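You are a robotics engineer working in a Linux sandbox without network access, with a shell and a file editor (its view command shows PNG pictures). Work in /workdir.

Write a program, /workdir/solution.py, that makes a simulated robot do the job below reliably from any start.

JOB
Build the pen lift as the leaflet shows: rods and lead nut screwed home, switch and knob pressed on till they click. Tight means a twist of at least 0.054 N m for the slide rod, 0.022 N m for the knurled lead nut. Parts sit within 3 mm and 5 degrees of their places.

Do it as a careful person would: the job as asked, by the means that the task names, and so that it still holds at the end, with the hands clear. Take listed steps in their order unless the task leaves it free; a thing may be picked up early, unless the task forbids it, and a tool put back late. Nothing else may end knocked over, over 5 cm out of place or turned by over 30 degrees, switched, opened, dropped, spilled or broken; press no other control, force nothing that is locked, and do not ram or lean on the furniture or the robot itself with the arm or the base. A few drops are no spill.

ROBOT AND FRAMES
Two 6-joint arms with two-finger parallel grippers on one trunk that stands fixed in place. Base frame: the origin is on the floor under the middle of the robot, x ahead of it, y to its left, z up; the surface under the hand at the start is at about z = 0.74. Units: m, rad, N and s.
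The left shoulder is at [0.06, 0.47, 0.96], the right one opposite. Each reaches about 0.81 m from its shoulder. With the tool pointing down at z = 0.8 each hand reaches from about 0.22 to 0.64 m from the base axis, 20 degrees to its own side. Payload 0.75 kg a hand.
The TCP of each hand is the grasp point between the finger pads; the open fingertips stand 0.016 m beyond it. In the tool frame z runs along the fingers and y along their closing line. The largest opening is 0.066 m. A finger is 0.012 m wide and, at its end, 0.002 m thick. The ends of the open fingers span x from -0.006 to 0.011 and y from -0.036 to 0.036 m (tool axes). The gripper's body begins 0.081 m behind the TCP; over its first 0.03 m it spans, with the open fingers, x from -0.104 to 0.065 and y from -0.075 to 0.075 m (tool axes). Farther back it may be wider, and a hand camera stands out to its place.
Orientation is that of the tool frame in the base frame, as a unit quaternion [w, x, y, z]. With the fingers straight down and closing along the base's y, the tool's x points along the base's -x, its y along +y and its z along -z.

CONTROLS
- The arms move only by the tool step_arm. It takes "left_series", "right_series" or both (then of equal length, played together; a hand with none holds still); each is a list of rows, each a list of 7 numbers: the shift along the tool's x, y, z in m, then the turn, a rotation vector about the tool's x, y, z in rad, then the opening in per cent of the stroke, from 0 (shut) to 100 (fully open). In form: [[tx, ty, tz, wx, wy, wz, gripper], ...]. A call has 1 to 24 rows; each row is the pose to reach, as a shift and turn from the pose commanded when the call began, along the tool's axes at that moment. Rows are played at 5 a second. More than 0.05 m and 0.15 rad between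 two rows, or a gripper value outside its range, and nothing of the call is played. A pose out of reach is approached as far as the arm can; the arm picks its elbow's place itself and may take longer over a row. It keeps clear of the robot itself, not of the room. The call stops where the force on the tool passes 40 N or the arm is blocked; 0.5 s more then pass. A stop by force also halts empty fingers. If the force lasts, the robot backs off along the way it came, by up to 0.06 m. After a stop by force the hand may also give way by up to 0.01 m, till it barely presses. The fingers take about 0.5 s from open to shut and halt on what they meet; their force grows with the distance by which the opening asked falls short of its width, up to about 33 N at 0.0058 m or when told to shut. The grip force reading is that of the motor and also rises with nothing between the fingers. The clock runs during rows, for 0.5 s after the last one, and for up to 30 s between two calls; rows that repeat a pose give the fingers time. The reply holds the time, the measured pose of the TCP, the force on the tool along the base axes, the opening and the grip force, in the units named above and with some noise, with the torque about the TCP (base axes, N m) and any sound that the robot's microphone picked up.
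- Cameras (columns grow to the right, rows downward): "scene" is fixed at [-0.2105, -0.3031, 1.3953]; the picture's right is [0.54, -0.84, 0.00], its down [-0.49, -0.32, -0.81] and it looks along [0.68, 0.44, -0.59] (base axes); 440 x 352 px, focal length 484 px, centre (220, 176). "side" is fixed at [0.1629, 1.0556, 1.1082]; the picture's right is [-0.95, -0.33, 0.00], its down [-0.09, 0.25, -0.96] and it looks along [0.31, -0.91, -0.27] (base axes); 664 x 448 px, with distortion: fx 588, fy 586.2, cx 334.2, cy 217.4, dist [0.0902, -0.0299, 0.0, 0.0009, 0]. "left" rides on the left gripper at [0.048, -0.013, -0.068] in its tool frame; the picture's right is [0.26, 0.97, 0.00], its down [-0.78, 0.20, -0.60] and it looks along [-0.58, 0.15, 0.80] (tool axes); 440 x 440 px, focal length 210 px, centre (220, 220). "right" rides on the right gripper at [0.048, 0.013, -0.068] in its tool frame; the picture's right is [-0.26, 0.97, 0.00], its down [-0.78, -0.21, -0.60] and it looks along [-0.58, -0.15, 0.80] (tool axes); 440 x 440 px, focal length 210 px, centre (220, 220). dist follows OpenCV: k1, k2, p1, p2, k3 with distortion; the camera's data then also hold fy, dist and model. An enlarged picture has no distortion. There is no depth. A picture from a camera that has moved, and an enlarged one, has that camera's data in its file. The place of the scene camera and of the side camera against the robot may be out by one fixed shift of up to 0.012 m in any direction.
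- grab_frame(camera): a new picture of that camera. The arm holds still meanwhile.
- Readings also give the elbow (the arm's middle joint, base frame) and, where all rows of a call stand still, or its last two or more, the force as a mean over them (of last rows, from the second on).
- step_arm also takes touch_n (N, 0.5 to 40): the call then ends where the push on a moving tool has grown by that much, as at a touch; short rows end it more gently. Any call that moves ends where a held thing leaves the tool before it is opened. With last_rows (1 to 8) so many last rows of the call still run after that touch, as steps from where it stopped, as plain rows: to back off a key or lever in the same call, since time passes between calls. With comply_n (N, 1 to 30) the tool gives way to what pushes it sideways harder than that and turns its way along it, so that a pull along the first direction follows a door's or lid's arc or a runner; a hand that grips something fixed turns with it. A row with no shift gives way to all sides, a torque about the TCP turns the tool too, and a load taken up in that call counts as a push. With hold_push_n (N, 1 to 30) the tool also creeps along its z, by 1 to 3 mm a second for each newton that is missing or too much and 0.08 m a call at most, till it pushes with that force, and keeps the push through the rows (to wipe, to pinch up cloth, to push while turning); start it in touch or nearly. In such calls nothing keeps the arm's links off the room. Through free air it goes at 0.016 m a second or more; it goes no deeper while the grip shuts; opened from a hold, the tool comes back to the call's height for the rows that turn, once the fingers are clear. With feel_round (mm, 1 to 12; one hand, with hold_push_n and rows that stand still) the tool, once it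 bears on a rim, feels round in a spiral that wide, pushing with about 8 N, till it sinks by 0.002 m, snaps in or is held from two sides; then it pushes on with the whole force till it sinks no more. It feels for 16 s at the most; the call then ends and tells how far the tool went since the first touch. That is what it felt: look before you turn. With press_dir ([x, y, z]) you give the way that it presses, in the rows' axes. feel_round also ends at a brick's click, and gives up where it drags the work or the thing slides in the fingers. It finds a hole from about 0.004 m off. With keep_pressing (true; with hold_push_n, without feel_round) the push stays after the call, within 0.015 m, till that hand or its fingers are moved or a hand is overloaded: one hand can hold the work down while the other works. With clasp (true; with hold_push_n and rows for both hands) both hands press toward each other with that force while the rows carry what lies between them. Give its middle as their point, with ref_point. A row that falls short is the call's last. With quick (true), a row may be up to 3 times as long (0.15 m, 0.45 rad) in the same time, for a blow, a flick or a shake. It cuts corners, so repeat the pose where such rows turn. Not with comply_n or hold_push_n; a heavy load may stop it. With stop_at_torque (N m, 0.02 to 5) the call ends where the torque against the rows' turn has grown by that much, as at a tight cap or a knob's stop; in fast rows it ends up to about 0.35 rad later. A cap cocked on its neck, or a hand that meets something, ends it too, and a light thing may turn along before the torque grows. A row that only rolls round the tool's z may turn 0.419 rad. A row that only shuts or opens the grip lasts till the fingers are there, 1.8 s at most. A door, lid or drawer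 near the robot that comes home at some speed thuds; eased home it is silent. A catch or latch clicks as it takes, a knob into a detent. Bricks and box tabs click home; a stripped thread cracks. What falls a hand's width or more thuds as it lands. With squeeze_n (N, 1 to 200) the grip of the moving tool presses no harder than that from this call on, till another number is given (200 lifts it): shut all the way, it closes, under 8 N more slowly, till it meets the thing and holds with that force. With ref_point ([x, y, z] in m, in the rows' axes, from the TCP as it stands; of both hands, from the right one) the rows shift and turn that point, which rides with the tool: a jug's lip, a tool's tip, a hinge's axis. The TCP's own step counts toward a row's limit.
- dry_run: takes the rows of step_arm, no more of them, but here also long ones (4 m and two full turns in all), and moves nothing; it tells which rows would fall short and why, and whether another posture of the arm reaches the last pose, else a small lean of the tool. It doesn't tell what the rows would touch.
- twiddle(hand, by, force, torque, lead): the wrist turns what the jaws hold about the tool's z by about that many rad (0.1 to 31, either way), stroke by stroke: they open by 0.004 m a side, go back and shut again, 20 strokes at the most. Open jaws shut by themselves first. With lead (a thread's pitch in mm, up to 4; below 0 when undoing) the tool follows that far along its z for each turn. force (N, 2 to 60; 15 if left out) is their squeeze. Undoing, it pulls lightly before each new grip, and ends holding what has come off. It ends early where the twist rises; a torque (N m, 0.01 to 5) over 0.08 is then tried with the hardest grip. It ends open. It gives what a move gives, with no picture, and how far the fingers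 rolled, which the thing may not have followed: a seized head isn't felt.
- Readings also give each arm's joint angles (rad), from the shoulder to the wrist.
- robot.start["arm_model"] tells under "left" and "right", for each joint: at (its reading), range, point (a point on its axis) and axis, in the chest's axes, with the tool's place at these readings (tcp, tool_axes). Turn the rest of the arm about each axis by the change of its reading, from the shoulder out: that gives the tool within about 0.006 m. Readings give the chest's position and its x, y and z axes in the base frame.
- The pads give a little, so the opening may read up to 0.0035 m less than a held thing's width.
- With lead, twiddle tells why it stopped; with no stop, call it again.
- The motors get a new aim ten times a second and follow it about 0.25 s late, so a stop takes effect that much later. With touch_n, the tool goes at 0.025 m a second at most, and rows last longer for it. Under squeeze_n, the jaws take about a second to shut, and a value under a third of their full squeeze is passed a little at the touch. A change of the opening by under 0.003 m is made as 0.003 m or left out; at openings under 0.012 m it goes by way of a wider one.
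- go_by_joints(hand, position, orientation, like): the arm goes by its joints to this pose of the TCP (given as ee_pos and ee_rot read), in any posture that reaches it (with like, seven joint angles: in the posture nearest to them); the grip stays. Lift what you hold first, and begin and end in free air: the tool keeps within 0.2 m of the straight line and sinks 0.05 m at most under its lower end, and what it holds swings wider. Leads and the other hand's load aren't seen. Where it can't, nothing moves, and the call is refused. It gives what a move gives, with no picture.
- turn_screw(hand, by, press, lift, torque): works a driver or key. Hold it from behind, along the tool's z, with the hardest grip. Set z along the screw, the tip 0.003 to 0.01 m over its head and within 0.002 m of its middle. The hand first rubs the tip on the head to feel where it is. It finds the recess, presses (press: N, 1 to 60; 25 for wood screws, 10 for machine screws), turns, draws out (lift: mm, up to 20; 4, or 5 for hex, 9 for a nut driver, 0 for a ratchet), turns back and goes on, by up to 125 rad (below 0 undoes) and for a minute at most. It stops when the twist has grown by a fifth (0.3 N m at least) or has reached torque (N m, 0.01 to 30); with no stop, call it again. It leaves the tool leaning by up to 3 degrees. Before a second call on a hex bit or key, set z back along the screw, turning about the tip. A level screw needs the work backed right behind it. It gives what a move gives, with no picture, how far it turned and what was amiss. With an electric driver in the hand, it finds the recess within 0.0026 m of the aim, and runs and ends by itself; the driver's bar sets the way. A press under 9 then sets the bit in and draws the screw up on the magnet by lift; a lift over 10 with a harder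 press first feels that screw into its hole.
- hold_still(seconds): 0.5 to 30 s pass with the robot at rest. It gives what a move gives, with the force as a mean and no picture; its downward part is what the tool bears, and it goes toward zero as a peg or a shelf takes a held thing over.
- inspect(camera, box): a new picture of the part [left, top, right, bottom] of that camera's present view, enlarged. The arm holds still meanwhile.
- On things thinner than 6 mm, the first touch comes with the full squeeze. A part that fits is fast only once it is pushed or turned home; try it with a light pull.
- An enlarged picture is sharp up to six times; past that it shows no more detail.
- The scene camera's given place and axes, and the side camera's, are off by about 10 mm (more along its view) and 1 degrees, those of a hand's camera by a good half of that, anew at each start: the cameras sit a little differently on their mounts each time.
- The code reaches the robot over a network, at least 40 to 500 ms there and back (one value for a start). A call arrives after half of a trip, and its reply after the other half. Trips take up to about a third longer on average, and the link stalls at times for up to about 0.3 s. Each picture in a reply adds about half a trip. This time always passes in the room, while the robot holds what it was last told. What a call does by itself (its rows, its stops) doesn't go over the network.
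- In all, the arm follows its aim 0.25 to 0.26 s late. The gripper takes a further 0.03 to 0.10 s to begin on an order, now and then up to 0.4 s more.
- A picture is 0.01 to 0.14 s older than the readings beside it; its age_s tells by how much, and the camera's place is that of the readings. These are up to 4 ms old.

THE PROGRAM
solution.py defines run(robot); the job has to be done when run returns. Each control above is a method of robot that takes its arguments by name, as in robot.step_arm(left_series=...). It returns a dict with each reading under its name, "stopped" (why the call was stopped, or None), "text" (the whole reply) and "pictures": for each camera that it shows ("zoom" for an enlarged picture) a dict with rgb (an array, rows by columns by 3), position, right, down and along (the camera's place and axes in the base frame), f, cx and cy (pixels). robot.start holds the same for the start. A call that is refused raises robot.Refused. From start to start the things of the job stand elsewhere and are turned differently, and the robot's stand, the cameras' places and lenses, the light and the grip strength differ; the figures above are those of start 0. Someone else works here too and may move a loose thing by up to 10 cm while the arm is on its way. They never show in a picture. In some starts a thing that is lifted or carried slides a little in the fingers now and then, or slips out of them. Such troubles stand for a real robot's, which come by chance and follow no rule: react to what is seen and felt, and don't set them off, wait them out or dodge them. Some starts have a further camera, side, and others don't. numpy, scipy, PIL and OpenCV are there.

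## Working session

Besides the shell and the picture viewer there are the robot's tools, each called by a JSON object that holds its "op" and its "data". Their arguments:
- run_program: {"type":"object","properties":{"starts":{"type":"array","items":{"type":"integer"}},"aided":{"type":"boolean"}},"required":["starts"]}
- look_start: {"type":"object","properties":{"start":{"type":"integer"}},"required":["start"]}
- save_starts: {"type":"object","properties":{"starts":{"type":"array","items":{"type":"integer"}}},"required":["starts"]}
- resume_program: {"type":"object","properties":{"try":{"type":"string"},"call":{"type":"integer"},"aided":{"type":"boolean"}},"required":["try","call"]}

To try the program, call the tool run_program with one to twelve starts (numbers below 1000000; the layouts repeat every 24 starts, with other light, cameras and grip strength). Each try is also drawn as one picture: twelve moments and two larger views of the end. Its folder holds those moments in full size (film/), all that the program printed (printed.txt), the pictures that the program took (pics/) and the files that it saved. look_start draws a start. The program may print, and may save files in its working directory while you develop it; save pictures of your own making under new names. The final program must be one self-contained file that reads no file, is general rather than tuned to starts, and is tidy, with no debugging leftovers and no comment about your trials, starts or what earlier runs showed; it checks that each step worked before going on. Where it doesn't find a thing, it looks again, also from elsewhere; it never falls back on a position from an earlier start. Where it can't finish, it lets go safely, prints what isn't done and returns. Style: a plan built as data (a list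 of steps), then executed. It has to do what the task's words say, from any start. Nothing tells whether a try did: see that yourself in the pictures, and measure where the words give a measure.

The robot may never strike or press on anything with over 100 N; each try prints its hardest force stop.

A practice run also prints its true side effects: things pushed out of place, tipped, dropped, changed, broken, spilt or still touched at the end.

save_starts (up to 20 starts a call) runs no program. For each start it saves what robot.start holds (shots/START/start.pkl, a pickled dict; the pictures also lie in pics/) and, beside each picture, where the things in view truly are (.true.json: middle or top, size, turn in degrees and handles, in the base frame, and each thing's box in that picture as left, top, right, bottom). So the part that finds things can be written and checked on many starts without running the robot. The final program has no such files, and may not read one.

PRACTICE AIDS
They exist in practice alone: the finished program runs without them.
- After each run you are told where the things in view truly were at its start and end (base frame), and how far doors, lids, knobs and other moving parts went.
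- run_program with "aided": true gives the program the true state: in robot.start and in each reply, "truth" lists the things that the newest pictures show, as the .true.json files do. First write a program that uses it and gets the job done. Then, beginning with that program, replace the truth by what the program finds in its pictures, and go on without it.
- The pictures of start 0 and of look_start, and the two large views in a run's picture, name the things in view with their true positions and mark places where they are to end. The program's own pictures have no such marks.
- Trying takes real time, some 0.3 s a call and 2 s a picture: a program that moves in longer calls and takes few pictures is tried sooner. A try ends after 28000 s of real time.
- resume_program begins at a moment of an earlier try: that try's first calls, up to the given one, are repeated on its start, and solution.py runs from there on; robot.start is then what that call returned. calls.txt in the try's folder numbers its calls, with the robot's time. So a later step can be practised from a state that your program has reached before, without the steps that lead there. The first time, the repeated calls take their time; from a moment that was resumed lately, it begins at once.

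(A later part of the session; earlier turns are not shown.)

```bash
cd /workdir; cat src/c_hand.py src/d_arm.py src/e_parts.py
```

```text
# ---------------------------------------------------------------- the gripper's shape

STROKE = 66 * MM
PADS = np.array([3.3, 0.0, 15.3]) * MM
# Sections of a finger in mm: z, least and greatest x, inner and outer y beyond half the opening.
FINGER = np.array([[15.3, -1.6, 8.3, 0.0, 2.0], [-20, -14.3, 15.4, 3.5, 15.5], [-38, -21, 23, 5.3, 23],
                   [-49, -25, 29, 6.7, 25], [-64, -24, 27, 8, 25], [-81, -18, 21, 8, 26]])


def finger_corners(width, side, sections=FINGER):
    corners = [[[x, side * (y + width / 2 / MM), z] for x, y in ((x0, y0), (x1, y0), (x1, y1), (x0, y1))]
               for z, x0, x1, y0, y1 in sections]
    return np.array(corners) * MM


@lru_cache
def hand_cloud(width_mm):
    """Balls (x, y, z, radius) that cover the hand, with a margin that grows away from the fingertips."""
    points = []
    for z in (15.3, 11, 6, 0, -7, -14, -22, -30, -39, -49, -60, -71):
        x0, x1, y0, y1 = (np.interp(-z, -FINGER[:, 0], column) for column in FINGER.T[1:])
        ring = box_skin([x0, y0 + width_mm / 2], [x1, y1 + width_mm / 2], 4 + (15.3 - z) / 12)
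        points += [np.c_[ring * [1, side], np.full(len(ring), z)] for side in (-1, 1)]
    for low, high in (([-22, -75, -110], [25, 75, -77]), ([-84, -22, -110], [66, 22, -82]),
                      ([-106, -22, -135], [-50, 22, -96]), ([44, -25, -92], [68, 25, -68])):
        points.append(box_skin(low, high, 13))
    points = np.vstack(points)
    margin = 0.05 * np.linalg.norm(points - [3.3, 0, 15.3], axis=1) * np.clip((15.3 - points[:, 2]) / 60, 0, 1)
    return np.vstack([np.c_[points, margin], [[0, 0, z, 52] for z in (-130, -165, -200)]]) * MM


def finger_outline(width):
    """The edges of the fingers that the hand's own camera sees against the room."""
    shape = Shape(1.0)
    for side in (-1, 1):
        y = width / 2 / MM - 0.07
        inner, outer = np.array([-1.59, side * y, 15.34]), np.array([8.25, side * (y + 2.03), 15.34])
        shape.line(inner, [8.25, side * y, 15.34])
        shape.line(inner, inner + 55 * np.array([-0.359, side * 0.101, -1]))
        shape.line(outer, outer + 36 * np.array([0.199, side * 0.443, -1]))
    return shape


def free_of_fingers(view, width):
    """The pixels not covered by the fingers; the view's pose is given in the tool frame."""
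    covered = np.zeros(view.rgb.shape[:2], np.uint8)
    for side in (-1, 1):
        uv = np.clip(view.project(finger_corners(width, side)), -3e4, 3e4)
        for pair in zip(uv, uv[1:]):
            cv2.fillConvexPoly(covered, cv2.convexHull(np.vstack(pair).round().astype(np.int32)), 1)
    grow = 2 * int(1.5 + view.f / 250) + 1
    return cv2.dilate(covered, np.ones((grow, grow), np.uint8)) == 0


def fit_camera_mount(picture, nominal, width):
    """Where the camera truly sits in the tool frame, judged from the fingers in its picture."""
    view, shape = View(picture, nominal), finger_outline(width)
    edges = EdgeMap(view, 0.5, 50)
    guesses = [edges.slide(shape, frame(nominal[:3, :3] @ [x, y, z]))
               for x in (-0.008, 0, 0.008) for y in (-0.008, 0, 0.008) for z in np.arange(-7, 8) * 0.003]
    guesses.sort(key=lambda guess: -guess[0])
    fits = [Fit([view], shape, np.eye(4), spread(10, 1), start, 3 * MM, pivot=nominal[:3, 3])
            for _, start in guesses[:4]]
    best = max(fits, key=lambda fit: fit.support * fit.count)
    return inv(best.pose) @ nominal, best.support


# ---------------------------------------------------------------- one arm

class Trouble(Exception):
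    """A move or a check did not go as it should; `thing` is a part whose place is now in doubt."""

    def __init__(self, what, thing=None):
        super().__init__(what)
        self.thing = thing


class GivingUp(Exception):
    """Trying again would not help."""


def picture_pose(picture):
    return frame(picture["position"], nearest_rotation(np.array([picture[k] for k in ("right", "down", "along")]).T))


class Arm:
    """An arm with its hand camera. Poses are true ones: the joint readings plus calibrated offsets."""
    # How far a joint rests from its aim (sag) and lags behind it (slack), in rad; the shoulder's grow with its load.
    SAG = np.array([0.0, 3.0, 7.0, 0.0, 1.0, 0.0]) * 1e-3
    SLACK = np.array([2.8, 8.5, 8.5, 3.2, 4.0, 3.0]) * 1e-3
    LOAD_SAG, LOAD_SLACK = np.eye(6)[1] * 3.0e-3, np.eye(6)[1] * 1.85e-3
    STIFFNESS = np.array([180.0, 180.0, 240.0, 65.0, 65.0, 65.0])

    def __init__(self, robot, hand):
        self.robot, self.hand = robot, hand
        self.kin = Kinematics(robot.start, hand)
        self.offsets = np.zeros(6)
        self.bias = np.zeros((2, 6))
        self.opening, self.clicked, self.mat = STROKE, False, None
        self.take(robot.start)
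        self.aim, self.aim_known = self.q, False
        picture = robot.start["pictures"][hand]
        self.given_mount, self.pictures = inv(self.reading) @ picture_pose(picture), 1
        self.mount, self.mount_support = fit_camera_mount(picture, self.given_mount, self.width)
        self.whole, self.whole_width = View(picture, self.mount), None
        self.load, self.push = None, 0.0

    def take(self, reply):
        w, x, y, z = reply[self.hand + "_ee_rot"]
        self.reply = reply
        self.clicked |= any(sound in str(reply.get("heard")) for sound in ("snap", "click"))
        self.reading = frame(reply[self.hand + "_ee_pos"], Rotation.from_quat([x, y, z, w]).as_matrix())
        self.width = reply[self.hand + "_gripper_width"]
        q = self.kin.inverse(self.reading, 1.0, -1.0)
        self.q = np.array(reply[self.hand + "_joint angles"])[self.kin.JOINTS] if q is None else q

    def pose_at(self, q):
        return self.kin.forward(q + self.offsets)

    @property
    def pose(self):
        return self.pose_at(self.q)

    def joints_for(self, pose, stretch=0.985):
        """Joint readings at which the tool truly has this pose, or None if the arm can't hold it well."""
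        q = self.kin.inverse(pose, stretch, 0.08)
        return None if q is None or q[4] < 0.2 or abs(q[3]) > 2.0 else q - self.offsets

    def reach(self, pose):
        q = self.joints_for(pose, 0.997)
        if q is None:
            raise Trouble(f"the {self.hand} arm can't reach there")
        return q

    def lag(self, q, direction):
        """Reading minus aim for joints that last moved in this direction (-1 to 1 each)."""
        T, points, _ = self.kin.chain(q)
        levers = (np.array([points[2], points[3], points[3] + 0.09 * T[:3, 2]]) - points[0])
        load = 9.81 * np.dot([0.75, 0.35, 0.8], levers @ heading(self.kin.side * q[0]))
        learnt = (self.bias[0] * (1 - direction) + self.bias[1] * (1 + direction)) / 2
        return self.SAG + self.LOAD_SAG * load - direction * (self.SLACK + self.LOAD_SLACK * load) + learnt

    def aim_for(self, q, direction, push):
        """The motors' aim that holds these readings while the tool presses down with `push` newtons."""
        down = push - (self.load.kind.weight if self.load else 0.0)
        return q - self.lag(q, direction) - down * self.kin.jacobian(q)[2] / self.STIFFNESS

    def restate_aim(self):
        """Tell the motors an absolute aim again; needed in free air at the start and after a stop."""
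        aim = self.q - self.lag(self.q, 0)
        T = self.kin.forward(aim)
        x, y, z, w = Rotation.from_matrix(T[:3, :3]).as_quat().tolist()
        self.take(self.robot.go_by_joints(hand=self.hand, position=T[:3, 3].tolist(), orientation=[w, x, y, z],
                                          like=np.insert(aim, 2, 0).tolist()))
        self.aim, self.aim_known = aim, True

    def play(self, aims, **options):
        """Send the motors through these aims, with rows in between where they lie too far apart."""
        rows = [self.aim]
        for aim in aims:
            last = rows[-1]
            step = self.kin.jacobian((aim + last) / 2) @ (aim - last)
            n = int(max(norm(step[:3]) / 0.04, norm(step[3:]) / (0.4 if options.get("quick") else 0.135))) + 1
            rows += [last + (aim - last) * (i + 1) / n for i in range(n)]
        for first in range(1, len(rows), 24):
            back = inv(self.kin.forward(self.aim))
            steps = [back @ self.kin.forward(aim) for aim in rows[first:first + 24]]
            series = [[*T[:3, 3].tolist(), *turn_vector(T[:3, :3]).tolist(), 100 * self.opening / STROKE]
                      for T in steps]
            self.take(self.robot.step_arm(**{self.hand + "_series": series}, **options))
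            self.aim = rows[first + len(steps) - 1]
            if self.reply["stopped"]:
                self.aim, self.aim_known = self.q - self.lag(self.q, 0), False
                raise Trouble(f"the {self.hand} arm was stopped: {self.reply['stopped']}")

    def follow(self, path, learn=True, push=0.0, **options):
        """Move through joint readings, taking up the joints' slack first and easing into the last one."""
        path = [self.q, *path]
        last = path[-1] - path[-2]
        directions = [np.clip((b - a) / 0.0008, -1, 1) for a, b in zip(path, path[1:])]
        under_way = min(push, self.push)
        aims = [self.aim_for(self.q, 0, force) for force in np.arange(self.push - 4, under_way, -4)]
        aims += [self.aim_for(self.q, 0.85 * directions[0], under_way)]
        aims += [self.aim_for(q, d, under_way) for q, d in zip(path[1:], directions)]
        size = max(np.abs(last).max(), 1e-6)
        aims[-1:] = [aims[-1] - last * min(share, most / size) for share, most in ((0.4, 0.03), (0.1, 0.006), (0, 0))]
        aims += [self.aim_for(path[-1], directions[-1], force)
                 for force in np.linspace(under_way, push, 1 + int(np.ceil((push - under_way) / 1.5)))[1:]]
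        self.push = push
        self.play(aims, **options)
        if learn:
            miss = np.clip(self.q - path[-1], -0.008, 0.008)
            self.bias += 0.12 * miss * np.abs(directions[-1]) + 0.25 * miss * np.clip(
                [-directions[-1], directions[-1]], 0, 1)

    def line_to(self, pose, step=12 * MM):
        here = self.pose
        n = int(max(norm(pose[:3, 3] - here[:3, 3]) / step,
                    norm(turn_vector(pose[:3, :3] @ here[:3, :3].T)) / 0.12)) + 1
        return [self.reach(blend(here, pose, (i + 1) / n)) for i in range(n)]

    def glide(self, pose, learn=True, step=12 * MM, push=0.0):
        self.follow(self.line_to(pose, step), learn, push)

    def settle(self, pose, point=PADS, within=0.5 * MM, tries=6):
        """Move to a pose, then correct until the given point of the tool is where it belongs."""
        self.glide(pose)
        for _ in range(tries):
            miss = apply(pose, point) - apply(self.pose, point)
            if norm(miss * [1, 1, 0.5]) < within:
                break
            skew = norm(turn_vector(pose[:3, :3] @ self.pose[:3, :3].T))
            self.glide(pose if skew > 0.015 else shifted(self.pose, miss))
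        return apply(pose, point) - apply(self.pose, point)

    def press_until_click(self, pose, most):
        """Bears down harder and harder at a pose, up to `most` newtons, and eases off again."""
        q = self.reach(pose)
        downward = -np.clip(self.kin.jacobian(q)[2] / 0.1, -1, 1)
        try:
            while not self.clicked and self.push < most:
                forces = np.linspace(self.push, min(self.push + 3, most), 4)
                self.push = forces[-1]
                self.play([self.aim_for(q, downward, force) for force in forces])
                log("pressed", self.push, (self.pose - pose)[:3, 3] / MM, self.reply["left_ft_force"])  #D
        except Trouble:
            fail()  #D
            self.restate_aim()
            self.push = 0.0
        self.follow([self.q], False)

    def grip(self, opening, **options):
        self.opening = float(np.clip(opening, 0, STROKE))
        self.play([self.aim] * 3, **options)

    def look(self, point=None, radius=None):
        """A picture from the hand camera: the whole view, or enlarged round a point."""
        if point is None:
            return self.view_of(self.robot.grab_frame(camera=self.hand)["pictures"][self.hand])
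        return self.look_at(point[None], radius)

    def lens(self, pose=None):
        """The camera's whole view as it would be at a tool pose."""
        if self.whole_width != self.width:
            self.whole.pose, self.whole_width = self.mount, self.width
            self.whole.free = free_of_fingers(self.whole, self.width)
        return self.whole.seen_from((self.pose if pose is None else pose) @ self.mount)

    def look_at(self, points, margin):
        lens = self.lens()
        uv = np.vstack([lens.project(points + side * margin * unit(np.cross(points - lens.pose[:3, 3], axis)))
                        for axis in lens.pose[:3, :2].T for side in (-1, 1)])
        uv = np.clip(uv, 0, lens.size)
        return self.look_in((uv.min(0) + uv.max(0)) / 2, np.ptp(uv, axis=0).max())

    def look_in(self, centre, side):
        full = self.whole.size.min()
        side = int(np.clip(side, full / 6 + 1, full - 2))
        left, top = np.clip(np.asarray(centre) - side / 2, 0, full - side).astype(int).tolist()
        return self.view_of(self.robot.inspect(camera=self.hand,
                                               box=[left, top, left + side, top + side])["pictures"]["zoom"])

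    def view_of(self, picture):
        given = picture_pose(picture)
        self.pictures += 1
        self.given_mount = blend(self.given_mount, inv(self.reading) @ given, 1 / self.pictures)
        q = self.kin.inverse(given @ inv(self.given_mount), 1.0, -1.0)
        self.q = self.q if q is None else q
        view = View(picture, self.mount)
        view.free = free_of_fingers(view, self.width)
        view.arm, view.q, view.pose = self, self.q, self.pose @ self.mount
        return view


# ---------------------------------------------------------------- the things of the job (sizes in mm)

BOARD_TOP = 9 * MM
ROD_X, ROD_Y = 52.0, 10.0
SEAT_X, PEN_Y = 26.3, -42.0
HOLDERS = {"slide rod": [(70.5, 76), (5, 76)], "pen": [(72, 12)]}


def board_shape():
    return Shape(6.0).block(-109.8, 109.8, -109.8, 109.8, 0, 9, corner=2)


def holder_board_shape():
    shape = board_shape()
    for at in HOLDERS["slide rod"]:
        shape.drum(11.35, 9, 44.4, at)
    return shape.drum(12, 9, 51.5, HOLDERS["pen"][0]).drum(4.5, 9, 17, (-75, 8)).drum(4.5, 9, 17, (-15, 8))


def peg_board_shape():
    shape = board_shape().solid(-75, -67, -82, -42, 9, 15.5).solid(-5, 3, -82, -42, 9, 15.5)
    for x, y, top in ((-78, 77, 16), (-20, 77, 16), (36, 77, 13), (-78, 20, 13), (-20, 20, 13), (36, 20, 14),
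                      (76, -62, 13)):
        shape.drum(4.7, 9, top, (x, y), rims=())
    return shape


def leaflet_shape():
    return Shape(8.0).oblong(-210, 210, 0, 300, 0).solid(-212, 212, -2, 302, -60, 0)


def base_shape():
    shape = Shape(3.0).oblong(-84.7, 84.7, -54.7, 54.7, 13.8, 2).oblong(-85, 85, -55, 55, 0, 2)
    shape.solid(-84.8, 84.8, -54.8, 54.8, 0, 13.8)
    for x in (-ROD_X, ROD_X):
        shape.drum(10.6, 13.8, 30, (x, ROD_Y)).ring(4.45, 30, (x, ROD_Y))
    shape.block(-25.6, 25.6, ROD_Y - 25.6, ROD_Y + 25.6, 13.8, 21.4, 1)
    return shape.oblong(-21.5, 21.5, ROD_Y - 21.5, ROD_Y + 21.5, 21.4, 1)


def motor_shape():
    shape = Shape().oblong(-21, 21, -21, 21, 0, 4).oblong(-21, 21, -21, 21, 38, 4)
    shape.solid(-21, 21, -17, 17, 0, 38).solid(-17, 17, -21, 21, 0, 38)
    for x, y in ((1, 1), (1, -1), (-1, 1), (-1, -1)):
        shape.line([21 * x, 17 * y, 38], [17 * x, 21 * y, 38]).ring(1.6, 38, (15.6 * x, 15.6 * y), 8)
        shape.line([21 * x, 17 * y, 0], [21 * x, 17 * y, 38]).line([17 * x, 21 * y, 0], [17 * x, 21 * y, 38])
    return shape.drum(11, 38, 40, rims=(1,)).drum(4, 40, 104, rims=()).drum(3, 104, 153.5, rims=(1,))


def rod_shape():
    shape = Shape().drum(3, 0, 8, rims=(0,)).drum(4.97, 8, 112)
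    return shape.drum(3.4, 112, 121.3, rims=(1,)).ring(1.9, 123)


def pen_shape():
    shape = Shape().drum(1, 0, 12, rims=()).drum(5.5, 12, 62, rims=(0,))
    return shape.drum(7.9, 62, 68).drum(5.5, 68, 106.6, rims=(1,)).ring(4.1, 108)


def carriage_shape():
    shape = Shape(2.5).block(-70, 70, -15, 15, 0, 16, 2).solid(-11.9, 11.9, -55.9, -14, 0, 16.2)
    for z in (0, 16.2):
        shape.line([-10, -55.9, z], [10, -55.9, z])
        for x in (-11.9, 11.9):
            shape.line([x, -54, z], [x, -16, z])
    shape.ring(9.85, 16, (-ROD_X, 0)).ring(9.85, 16, (ROD_X, 0)).ring(4.7, 16).ring(5.8, 16.2, (0, PEN_Y))
    return shape.oblong(SEAT_X - 7.7, SEAT_X + 7.7, -12.4, 12.4, 19.3)


def bridge_shape():
    shape = Shape(2.5).block(-65, 65, -13.9, 13.9, 0, 12, 2).ring(9.9, 12, least=60).ring(4, 0)
    for z in (0, 12):
        shape.ring(3.8, z, (-ROD_X, 0)).ring(3.8, z, (ROD_X, 0))
    return shape


def switch_shape():
    shape = Shape(1.2).block(-6, 6, -9.9, 9.9, 0, 14.9, 0.5).drum(2.2, 14.9, 18.4)
    for x, y in ((1, 1), (1, -1), (-1, 1), (-1, -1)):
        shape.line([6 * x, 9.9 * y, 0], [6 * x, 9.9 * y, 14.9])
    return shape


def tube(r, height, bore, *rings, rims=(0, 1)):
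    """A tube with further rings, each given by its radius and its distance from either end."""
    shape = Shape(1.2, bore).drum(r, 0, height, rims=rims)
    for ring, z in rings:
        shape.ring(ring, z).ring(ring, height - z)
    return shape


def nut_shape():
    shape = Shape(1.2, 4.1).drum(10.9, 0, 11).drum(6.5, 11, 16, rims=(0,))
    return shape.ring(6.25, 16).ring(4.5, 16).ring(4.5, 0)


def knob_shape():
    shape = Shape(1.2).drum(13.75, 0, 12).drum(13, 12, 14.8, rims=(1,))
    return shape.drum(11.8, 14.8, 16, rims=(1,)).ring(3.6, 0)


class Kind:
    """A kind of part. It looks the same `folds` times a turn (0: round), and also upside down if it `flips`.

    Its `colours` are those of the faces that look up; a bearing's ends have a `seal` of another colour.
    Each pinch is the point between the fingertips, the heading of the closing line and the width there.
    """

    def __init__(self, name, shape, colours, pinches, folds=0, flips=False, weight=0.2, middle=None, seal=None):
        self.name, self.shape, self.folds, self.flips, self.weight = name, shape, folds, flips, weight
        self.colours, self.seal = colours.split(), seal
        self.pinches = [(np.array(point) * MM, heading(a), width * MM) for point, a, width in pinches]
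        self.middle = shape.bounds.mean(0) if middle is None else np.array(middle) * MM
        self.radius = norm(np.ptp(shape.bounds, axis=0)) / 2
        self.span = np.abs(shape.bounds - self.middle).min(0).max()
        self.bonus = 0.22 * (name in HOLDERS)
        self.height = float(shape.bounds[1, 2])


def all_round(width, *heights):
    return [((0, 0, z), a, width) for z in heights for a in np.arange(12) * np.pi / 12]


BASE = Kind("base", base_shape(), "grey dark", [((0, ROD_Y, 16), a, 51.2) for a in (0, np.pi / 2)], folds=1,
            weight=2.0)
MOTOR = Kind("motor", motor_shape(), "grey dark", all_round(8, 82) + [((0, 0, 22), a, 42) for a in (0, np.pi / 2)],
             folds=1, weight=2.0, middle=(0, 0, 19))
ROD = Kind("slide rod", rod_shape(), "grey dark", all_round(10, 94))
SLEEVE = Kind("stop sleeve", tube(9, 34, 5.3, (5.9, 0)), "grey", all_round(18, 20), flips=True)
CARRIAGE = Kind("carriage", carriage_shape(), "orange", [((x, 0, 6), np.pi / 2, 30) for x in (-22, 22)], folds=1,
                middle=(0, -7, 8))
BUSH = Kind("linear bearing", tube(9.5, 29, 0, (9.2, 0), (7.95, 0), (9.5, 3.8), rims=()), "grey",
            all_round(19, 18), flips=True, seal="dark")
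NUT = Kind("lead nut", nut_shape(), "brass", all_round(21.8, 5))
SWITCH = Kind("switch", switch_shape(), "blue red", [((0, 0, 7), np.pi / 2, 19.8), ((0, 0, 7), 0, 12)], folds=2)
BUMPER = Kind("bumper", tube(11, 10, 5.3, (6.5, 0), (5.3, 1.2)), "dark", all_round(22, 4), flips=True)
BRIDGE = Kind("bridge", bridge_shape(), "orange", [((x, 0, 4), np.pi / 2, 27.8) for x in (0, -15, 15)], folds=2)
BEARING = Kind("red bearing", tube(9.5, 8, 3.2, (8.03, 0), (5.32, 0), (3.85, 0)), "grey", all_round(19, 3),
               flips=True, seal="red")
KNOB = Kind("knob", knob_shape(), "dark", all_round(27.5, 5))
PEN = Kind("pen", pen_shape(), "green", all_round(11, 90))
WEIGHT = Kind("weight", tube(12.5, 15, 5.8, (6.5, 0)), "orange", all_round(25, 5), flips=True)
```

```bash
cd /workdir; cat src/f_survey.py src/g_bench.py src/h_plan.py
```

```text
# ---------------------------------------------------------------- calibration on the boards

def upright(x, y, z, yaw):
    return frame([x, y, z], turn(EZ * yaw))


def yaw_of(pose):
    return float(np.arctan2(pose[1, 0], pose[0, 0]))


def table_grid(cell, z):
    x, y = np.meshgrid(np.arange(0.16, 0.86, cell), np.arange(-0.6, 0.86, cell), indexing="ij")
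    return np.stack([x, y, np.full_like(x, z)], -1)


def votes(views, images, points):
    """The mean of one image per view at these points; the sharper a view is there, the more it counts."""
    total, count = 0.0, 0.02
    for view, image in zip(views, images):
        uv, rays = view.project(points), points - view.pose[:3, 3]
        distance = np.linalg.norm(rays, axis=-1)
        weight = (view.shows(uv) & (rays[..., 2] < -0.5 * distance)) * np.minimum(view.f * MM / distance, 1) ** 2
        total, count = total + weight * view.sample(uv, image)[..., 0], count + weight
    return (total / count).astype(np.float32)


def wooden(view):
    r, g, b = np.moveaxis(view.smooth + 3, -1, 0)
    return ((r > g) & (r < 1.55 * g) & (b < 0.92 * g) & (b > 0.42 * g) & (g > 45)).astype(np.float32)


def find_boards(views, z):
    """Rough poses of the two wooden boards, the left one first."""
    cell = 8 * MM
    points = table_grid(cell, z + BOARD_TOP)
    wood = votes(views, [wooden(view) for view in views], points)
    around = (np.indices((45, 45)).transpose(1, 2, 0) - 22) * cell
    yaws, scores = np.radians(np.arange(-135, -45, 3)), []
    for yaw in yaws:
        out = np.abs(around @ turn(EZ * yaw)[:2, :2]).max(2)
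        inside, rim = out < 0.11, (out > 0.11) & (out < 0.135)
        scores.append(cv2.filter2D(wood, -1, (inside / inside.sum() - rim / rim.sum()).astype(np.float32)))
    best, boards = np.max(scores, 0) * (np.abs(points[..., 1] - 0.15) < 0.55), []
    for _ in range(2):
        at = np.unravel_index(best.argmax(), best.shape)
        boards.append(upright(*points[at][:2], z, yaws[np.argmax(scores, 0)[at]]))
        best[np.linalg.norm(points - points[at], axis=2) < 0.2] = 0
    return sorted(boards, key=lambda pose: -pose[1, 3])


def rough_sightings(views, shape, poses):
    """Fits of the boards' outlines to the wood-coloured areas, for arms that are not calibrated yet."""
    sightings = []
    for view in views:
        plain = view.seen_from(view.pose)
        plain.smooth = cv2.GaussianBlur(np.dstack([cv2.medianBlur(wooden(view), 5) * 100] * 3), (0, 0), 1.2)
        edges = EdgeMap(plain, 0.33, 0.2 * view.f)
        for index, pose in enumerate(poses):
            turned = [pose @ frame(R=turn(EZ * yaw)) for yaw in (-0.06, 0, 0.06)]
            start = max((edges.slide(shape, guess) for guess in turned), key=lambda found: found[0])[1]
            fit = Fit([plain], shape, pose, spread(30, 3), start, 8 * MM)
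            if fit.count > 50 and fit.support > 0.35:
                sightings.append((view, index, fit))
    return sightings


def fine_sightings(views, shapes, poses, error):
    """Fits of the landmarks' edges, which lie up to `error` mm from where they are expected."""
    fits = [(view, index, Fit([view], shape, pose, spread(error, error / 6), reach=error * MM))
            for view in views for index, (shape, pose) in enumerate(zip(shapes, poses))]
    return [found for found in fits if found[2].count > 40 and found[2].support > 0.4]


def calibrate(arms, sightings, poses, looseness=1.0):
    """Joint offsets, table height and landmark poses that make all sightings of the landmarks agree."""
    rows = []
    for view, index, fit in sightings:
        values, vectors = np.linalg.eigh(fit.weight(spread(0.7, 0.12)) / looseness ** 2)
        rows.append((view, index, inv(view.pose) @ fit.pose, apply(inv(fit.pose), fit.pivot),
                     (vectors * np.sqrt(np.maximum(values, 0))).T))

    def unpack(x):
        mounts = [nudged(arm.mount, np.r_[0, 0, 0, tip, 0], PADS) for arm, tip in zip(arms, x[12:16].reshape(2, 2))]
        return x[:12].reshape(2, 6), mounts, [upright(a, b, x[16], yaw) for a, b, yaw in x[17:].reshape(-1, 3)]

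    def misses(x):
        offsets, mounts, marks = unpack(x)
        out = []
        for view, index, in_camera, pivot, weight in rows:
            a = arms.index(view.arm)
            seen = view.arm.kin.forward(view.q + offsets[a]) @ mounts[a] @ in_camera
            skew = seen[:3, :3] @ marks[index][:3, :3].T
            out.append(weight @ np.r_[apply(seen, pivot) - apply(marks[index], pivot),
                                      (skew - skew.T)[[2, 0, 1], [1, 2, 0]] / 2])
        return np.array(out)

    x = np.r_[arms[0].offsets, arms[1].offsets, np.zeros(4), poses[0][2, 3],
              np.ravel([[*T[:2, 3], yaw_of(T)] for T in poses])]
    expected = np.r_[np.zeros(16), TABLE, x[17:]]
    doubt = np.r_[np.full(12, 0.05), np.full(4, 0.004), 0.002, np.full(len(x) - 17, 0.1)]
    for _ in range(12):
        miss = misses(x)
        slopes = np.stack([(misses(x + 1e-5 * e) - miss) / 1e-5 for e in np.eye(len(x))], -1)
        step = np.zeros(len(x))
        for _ in range(8):
            size = np.linalg.norm(miss + slopes @ step, axis=1, keepdims=True)
            trust = 1 / np.sqrt(1 + (size / max(2.5, np.median(size))) ** 2)
            step = -np.linalg.lstsq(np.vstack([(trust[..., None] * slopes).reshape(-1, len(x)), np.diag(1 / doubt)]),
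                                    np.r_[(trust * miss).ravel(), (x - expected) / doubt], rcond=None)[0]
        x = x + step
        if np.abs(step).max() < 3e-4:
            break
    (arms[0].offsets, arms[1].offsets), (arms[0].mount, arms[1].mount), marks = unpack(x)
    return marks, float(np.median(size))


# ---------------------------------------------------------------- what stands where, and free ways between it

class Thing:
    """A part: loose on the table, in a hand (`hold`, tool frame) or fitted (`seat`, the base's frame)."""

    def __init__(self, kind, pose):
        self.kind, self.pose = kind, pose
        self.hold = self.seat = self.width = None
        self.moved = False

    @property
    def middle(self):
        return apply(self.pose, self.kind.middle)

    def distance(self, point):
        return self.kind.shape.distance(apply(inv(self.pose), point[None]))[0]


def balls_at(pose, balls):
    return np.c_[apply(pose, balls[:, :3]), balls[:, 3] if balls.shape[1] > 3 else np.zeros(len(balls))]


def arm_balls(arm, q, width, thin=1):
    """Balls that cover the hand and the forearm."""
    T, points, _ = arm.kin.chain(q + arm.offsets)
    forearm = np.c_[np.linspace(points[2], points[3], 7), np.full(7, 0.05)]
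    return np.vstack([balls_at(T, hand_cloud(round(width / MM))[::-thin]), forearm])


class Bench:
    CELL = 5 * MM

    def __init__(self):
        self.level = TABLE
        self.bare = None
        self.fixtures, self.planned = [], []
        self.things = []
        self.base = None

    def move_base(self, pose):
        self.base.pose = pose
        for thing in self.fitted():
            thing.pose = pose @ thing.seat

    def fitted(self, kind=None):
        return [t for t in self.things if t.seat is not None and kind in (None, t.kind)]

    def loose(self, kind=None):
        return [t for t in self.things if t.seat is None and t.hold is None and kind in (None, t.kind)]

    def assembly(self, steps=None):
        """The shape of the base with the parts that are on it, or with those of these steps."""
        shape = Shape()
        for part in self.fitted() if steps is None else [self.base, *steps]:
            shape.join(part.kind.shape, part.seat[:3, 3])
        return shape

    @contextmanager
    def as_planned(self):
        """Counts the finished pen lift among the obstacles for a while."""
        fixtures, self.fixtures = self.fixtures, self.fixtures[:3] + self.planned
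        try:
            yield
        finally:
            self.fixtures = fixtures

    def is_covered(self, thing):
        above = apply(thing.pose, thing.kind.shape.skin) + EZ * 6 * MM
        return any(t.kind.shape.distance(apply(inv(t.pose), above)).min() < -1.5 * MM and t.middle[2] > thing.middle[2]
                   for t in self.loose() if t is not thing)

    def lacks(self, kind):
        return sum(t.kind is kind for t in self.things) < max(1, sum(step.kind is kind for step in PLAN))

    def holders(self, kind):
        places = [[x * MM, y * MM, BOARD_TOP] for x, y in HOLDERS.get(kind.name, [])]
        return apply(self.fixtures[0][1], np.reshape(places, (-1, 3)))

    def solids(self, *skip):
        return self.fixtures + [(t.kind.shape, t.pose) for t in self.things if t.hold is None and t not in skip]

    def gaps(self, balls, *skip, far=0.03, table=True):
        """How far each ball is from the nearest obstacle, up to `far`."""
        gaps = np.minimum(balls[:, 2] - balls[:, 3] - self.level if table else np.full(len(balls), far), far)
        index = np.flatnonzero(balls[:, 2] < self.level + 0.35)
        points, reach = balls[index, :3], balls[index, 3] + far
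        for shape, pose in self.solids(*skip):
            low, high = shape.bounds
            middle, half = apply(pose, (low + high) / 2), np.abs(pose[:3, :3]) @ (high - low) / 2
            near = np.flatnonzero(np.abs(points[:, 1] - middle[1]) < half[1] + reach)
            near = near[(np.abs(points[near] - middle) - half).max(1) < reach[near]]
            if len(near):
                distance = shape.distance(apply(inv(pose), points[near])) - reach[near] + far
                gaps[index[near]] = np.minimum(gaps[index[near]], distance)
        return gaps

    def off_boards(self, points):
        """How far points lie beyond the edges of the boards; below zero over one."""
        return np.min([np.abs(apply(inv(pose), points)[..., :2]).max(-1) for _, pose in self.fixtures[:2]], 0) - 0.11

    def levels_near(self, point, radius):
        """The heights at which a part may rest here: on the mat, a board, its pegs or the base plate."""
        off = self.off_boards(point)
        on_base = self.base is not None and self.base.distance(point) < radius
        return self.level + np.array([0, BOARD_TOP, 14 * MM])[[off > -radius, off < radius, off < 0 or on_base]]

    def spots(self, *skip):
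        """Level places on the mat and the boards, with the free radius round each."""
        grid, found = table_grid(self.CELL, self.level), []
        off = self.off_boards(grid)
        skins = np.vstack([apply(pose, shape.skin) for shape, pose in self.solids(*skip)])
        for free, height in ((self.bare & (off > 0), 0), (off < 0, BOARD_TOP)):
            cells = (skins[skins[:, 2] > self.level + height + 2 * MM] - grid[0, 0])[:, :2] / self.CELL
            free[tuple(np.clip(np.round(cells), 0, np.array(free.shape) - 1).astype(int).T)] = False
            radius = (ndimage.distance_transform_edt(free) - 0.5) * self.CELL
            found.append(np.dstack([grid + EZ * height, radius])[::2, ::2].reshape(-1, 4))
        found = np.vstack(found)
        return found[found[:, 3] > 0.015]

    def room(self, arm, poses, width, *skip):
        """The hand's least clearance over these tool poses; None if the arm can't reach one of them."""
        path = [arm.joints_for(pose) for pose in poses]
        if any(q is None for q in path) or np.ptp(path, axis=0).max() > 2:
            return None
        return self.gaps(np.vstack([arm_balls(arm, q, width) for q in path]), *skip, far=0.015).min()

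    def route(self, arm, goal, load=None):
        """Joint readings that lead to a tool pose, over whatever stands in the way."""
        ends = arm.q, arm.joints_for(goal)
        if ends[1] is None:
            raise Trouble(f"the {arm.hand} arm can't reach there")
        best = None
        for height in (0, 0.09, 0.14, 0.19, 0.24, 0.29, 0.34):
            vias = [raised(arm, pose, self.level + height) for pose in (arm.pose, goal)]
            corners = [ends[0], *[q for q in vias if q is not None], ends[1]]
            path = np.vstack([np.linspace(a, b, 2 + int(joint_way(b - a) / 0.015))
                              for a, b in zip(corners, corners[1:])])
            balls = [arm_balls(arm, q, arm.width, 3) for q in path]
            if load:
                balls = [np.vstack([b, balls_at(arm.pose_at(q) @ load.hold, load.kind.shape.skin)])
                         for b, q in zip(balls, path)]
            gaps = self.gaps(np.vstack(balls)).reshape(len(path), -1).min(1)
            way = np.r_[0, np.cumsum([joint_way(step) for step in np.diff(path, axis=0)])]
            wanted = np.minimum(0.022, np.minimum(gaps[0] + 0.08 * way, gaps[-1] + 0.08 * (way[-1] - way)) - 2 * MM)
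            lack = max((wanted - gaps).max(), 0)
            if best is None or lack < best[0] - MM:
                best = lack, gaps.min() - min(gaps[0], gaps[-1], 6 * MM), corners
            if lack < MM:
                break
        if best[1] < -3 * MM:
            raise Trouble(f"the {arm.hand} arm has no free way")
        return [q for via in best[2][1:-1] for q in (via, via)] + [ends[1]]


def joint_way(step):
    """About how far the hand's corners travel when the joints make this step."""
    return norm(step * [0.5, 0.45, 0.35, 0.15, 0.2, 0.08])


def raised(arm, pose, z):
    """Joint readings for a tool pose lifted to a height, and drawn in as far as that takes."""
    if z < pose[2, 3] + 0.01:
        return None
    inward = unit((arm.kin.shoulder - pose[:3, 3]) * [1, 1, 0])
    tries = (arm.joints_for(shifted(pose, EZ * (z - pose[2, 3]) + inward * d), 0.975) for d in np.arange(0, 0.2, 0.01))
    return next((q for q in tries if q is not None), None)


# ---------------------------------------------------------------- the plan

class Step:
    """One part's way into the pen lift. Heights are those of its underside over the table, in mm.

    It meets the shaft or hole that guides it at the first of the `entries`; the others are further
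    heights at which it may catch. `finish` is how it is made fast, `pitch` how far the hand may lean
    (degrees), and `fall` how far it may slide down by itself after the fingers have opened.
    """

    def __init__(self, number, kind, x, y, z, entries, finish="release", pitch=30, fall=0, lead=0, squeeze=35):
        self.number, self.kind, self.finish = number, kind, finish
        self.seat = frame(np.array([x, ROD_Y + y, z]) * MM)
        self.entries = (np.array(entries) - z) * MM
        self.pitch, self.fall, self.lead, self.squeeze = np.radians(pitch), fall * MM, lead * MM, squeeze


THREAD_TURNS = 6
PLAN = [
    Step(2, MOTOR, 0, 0, 14, [21.4]),
    Step(3, ROD, ROD_X, 0, 22, [28.5], "screw", pitch=0, lead=1),
    Step(3, ROD, -ROD_X, 0, 22, [28.5], "screw", pitch=0, lead=1),
    Step(4, SLEEVE, ROD_X, 0, 30, [145, 135], fall=35),
    Step(4, SLEEVE, -ROD_X, 0, 30, [145, 135], fall=35),
    Step(5, CARRIAGE, 0, 0, 64, [168, 145, 135, 118], fall=20),
    Step(6, BUSH, ROD_X, 0, 68, [145, 135, 80]),
    Step(6, BUSH, -ROD_X, 0, 68, [145, 135, 80]),
    Step(7, NUT, 0, 0, 80, [168, 118, 87.5], "screw", pitch=0, lead=1.25, squeeze=15),
    Step(7, SWITCH, SEAT_X, 0, 80, [83.5], "press", pitch=10),
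    Step(8, BUMPER, ROD_X, 0, 97, [145, 135], fall=5),
    Step(8, BUMPER, -ROD_X, 0, 97, [145, 135], fall=5),
    Step(9, BRIDGE, 0, 0, 135, [168, 145], pitch=20),
    Step(10, BEARING, 0, 0, 142, [168, 147], pitch=20, fall=6),
    Step(11, KNOB, 0, 0, 156, [168], "press", pitch=10),
    Step(12, PEN, 0, PEN_Y, 18, [80, 68]),
    Step(13, WEIGHT, 0, PEN_Y, 86, [126], fall=20),
]
```

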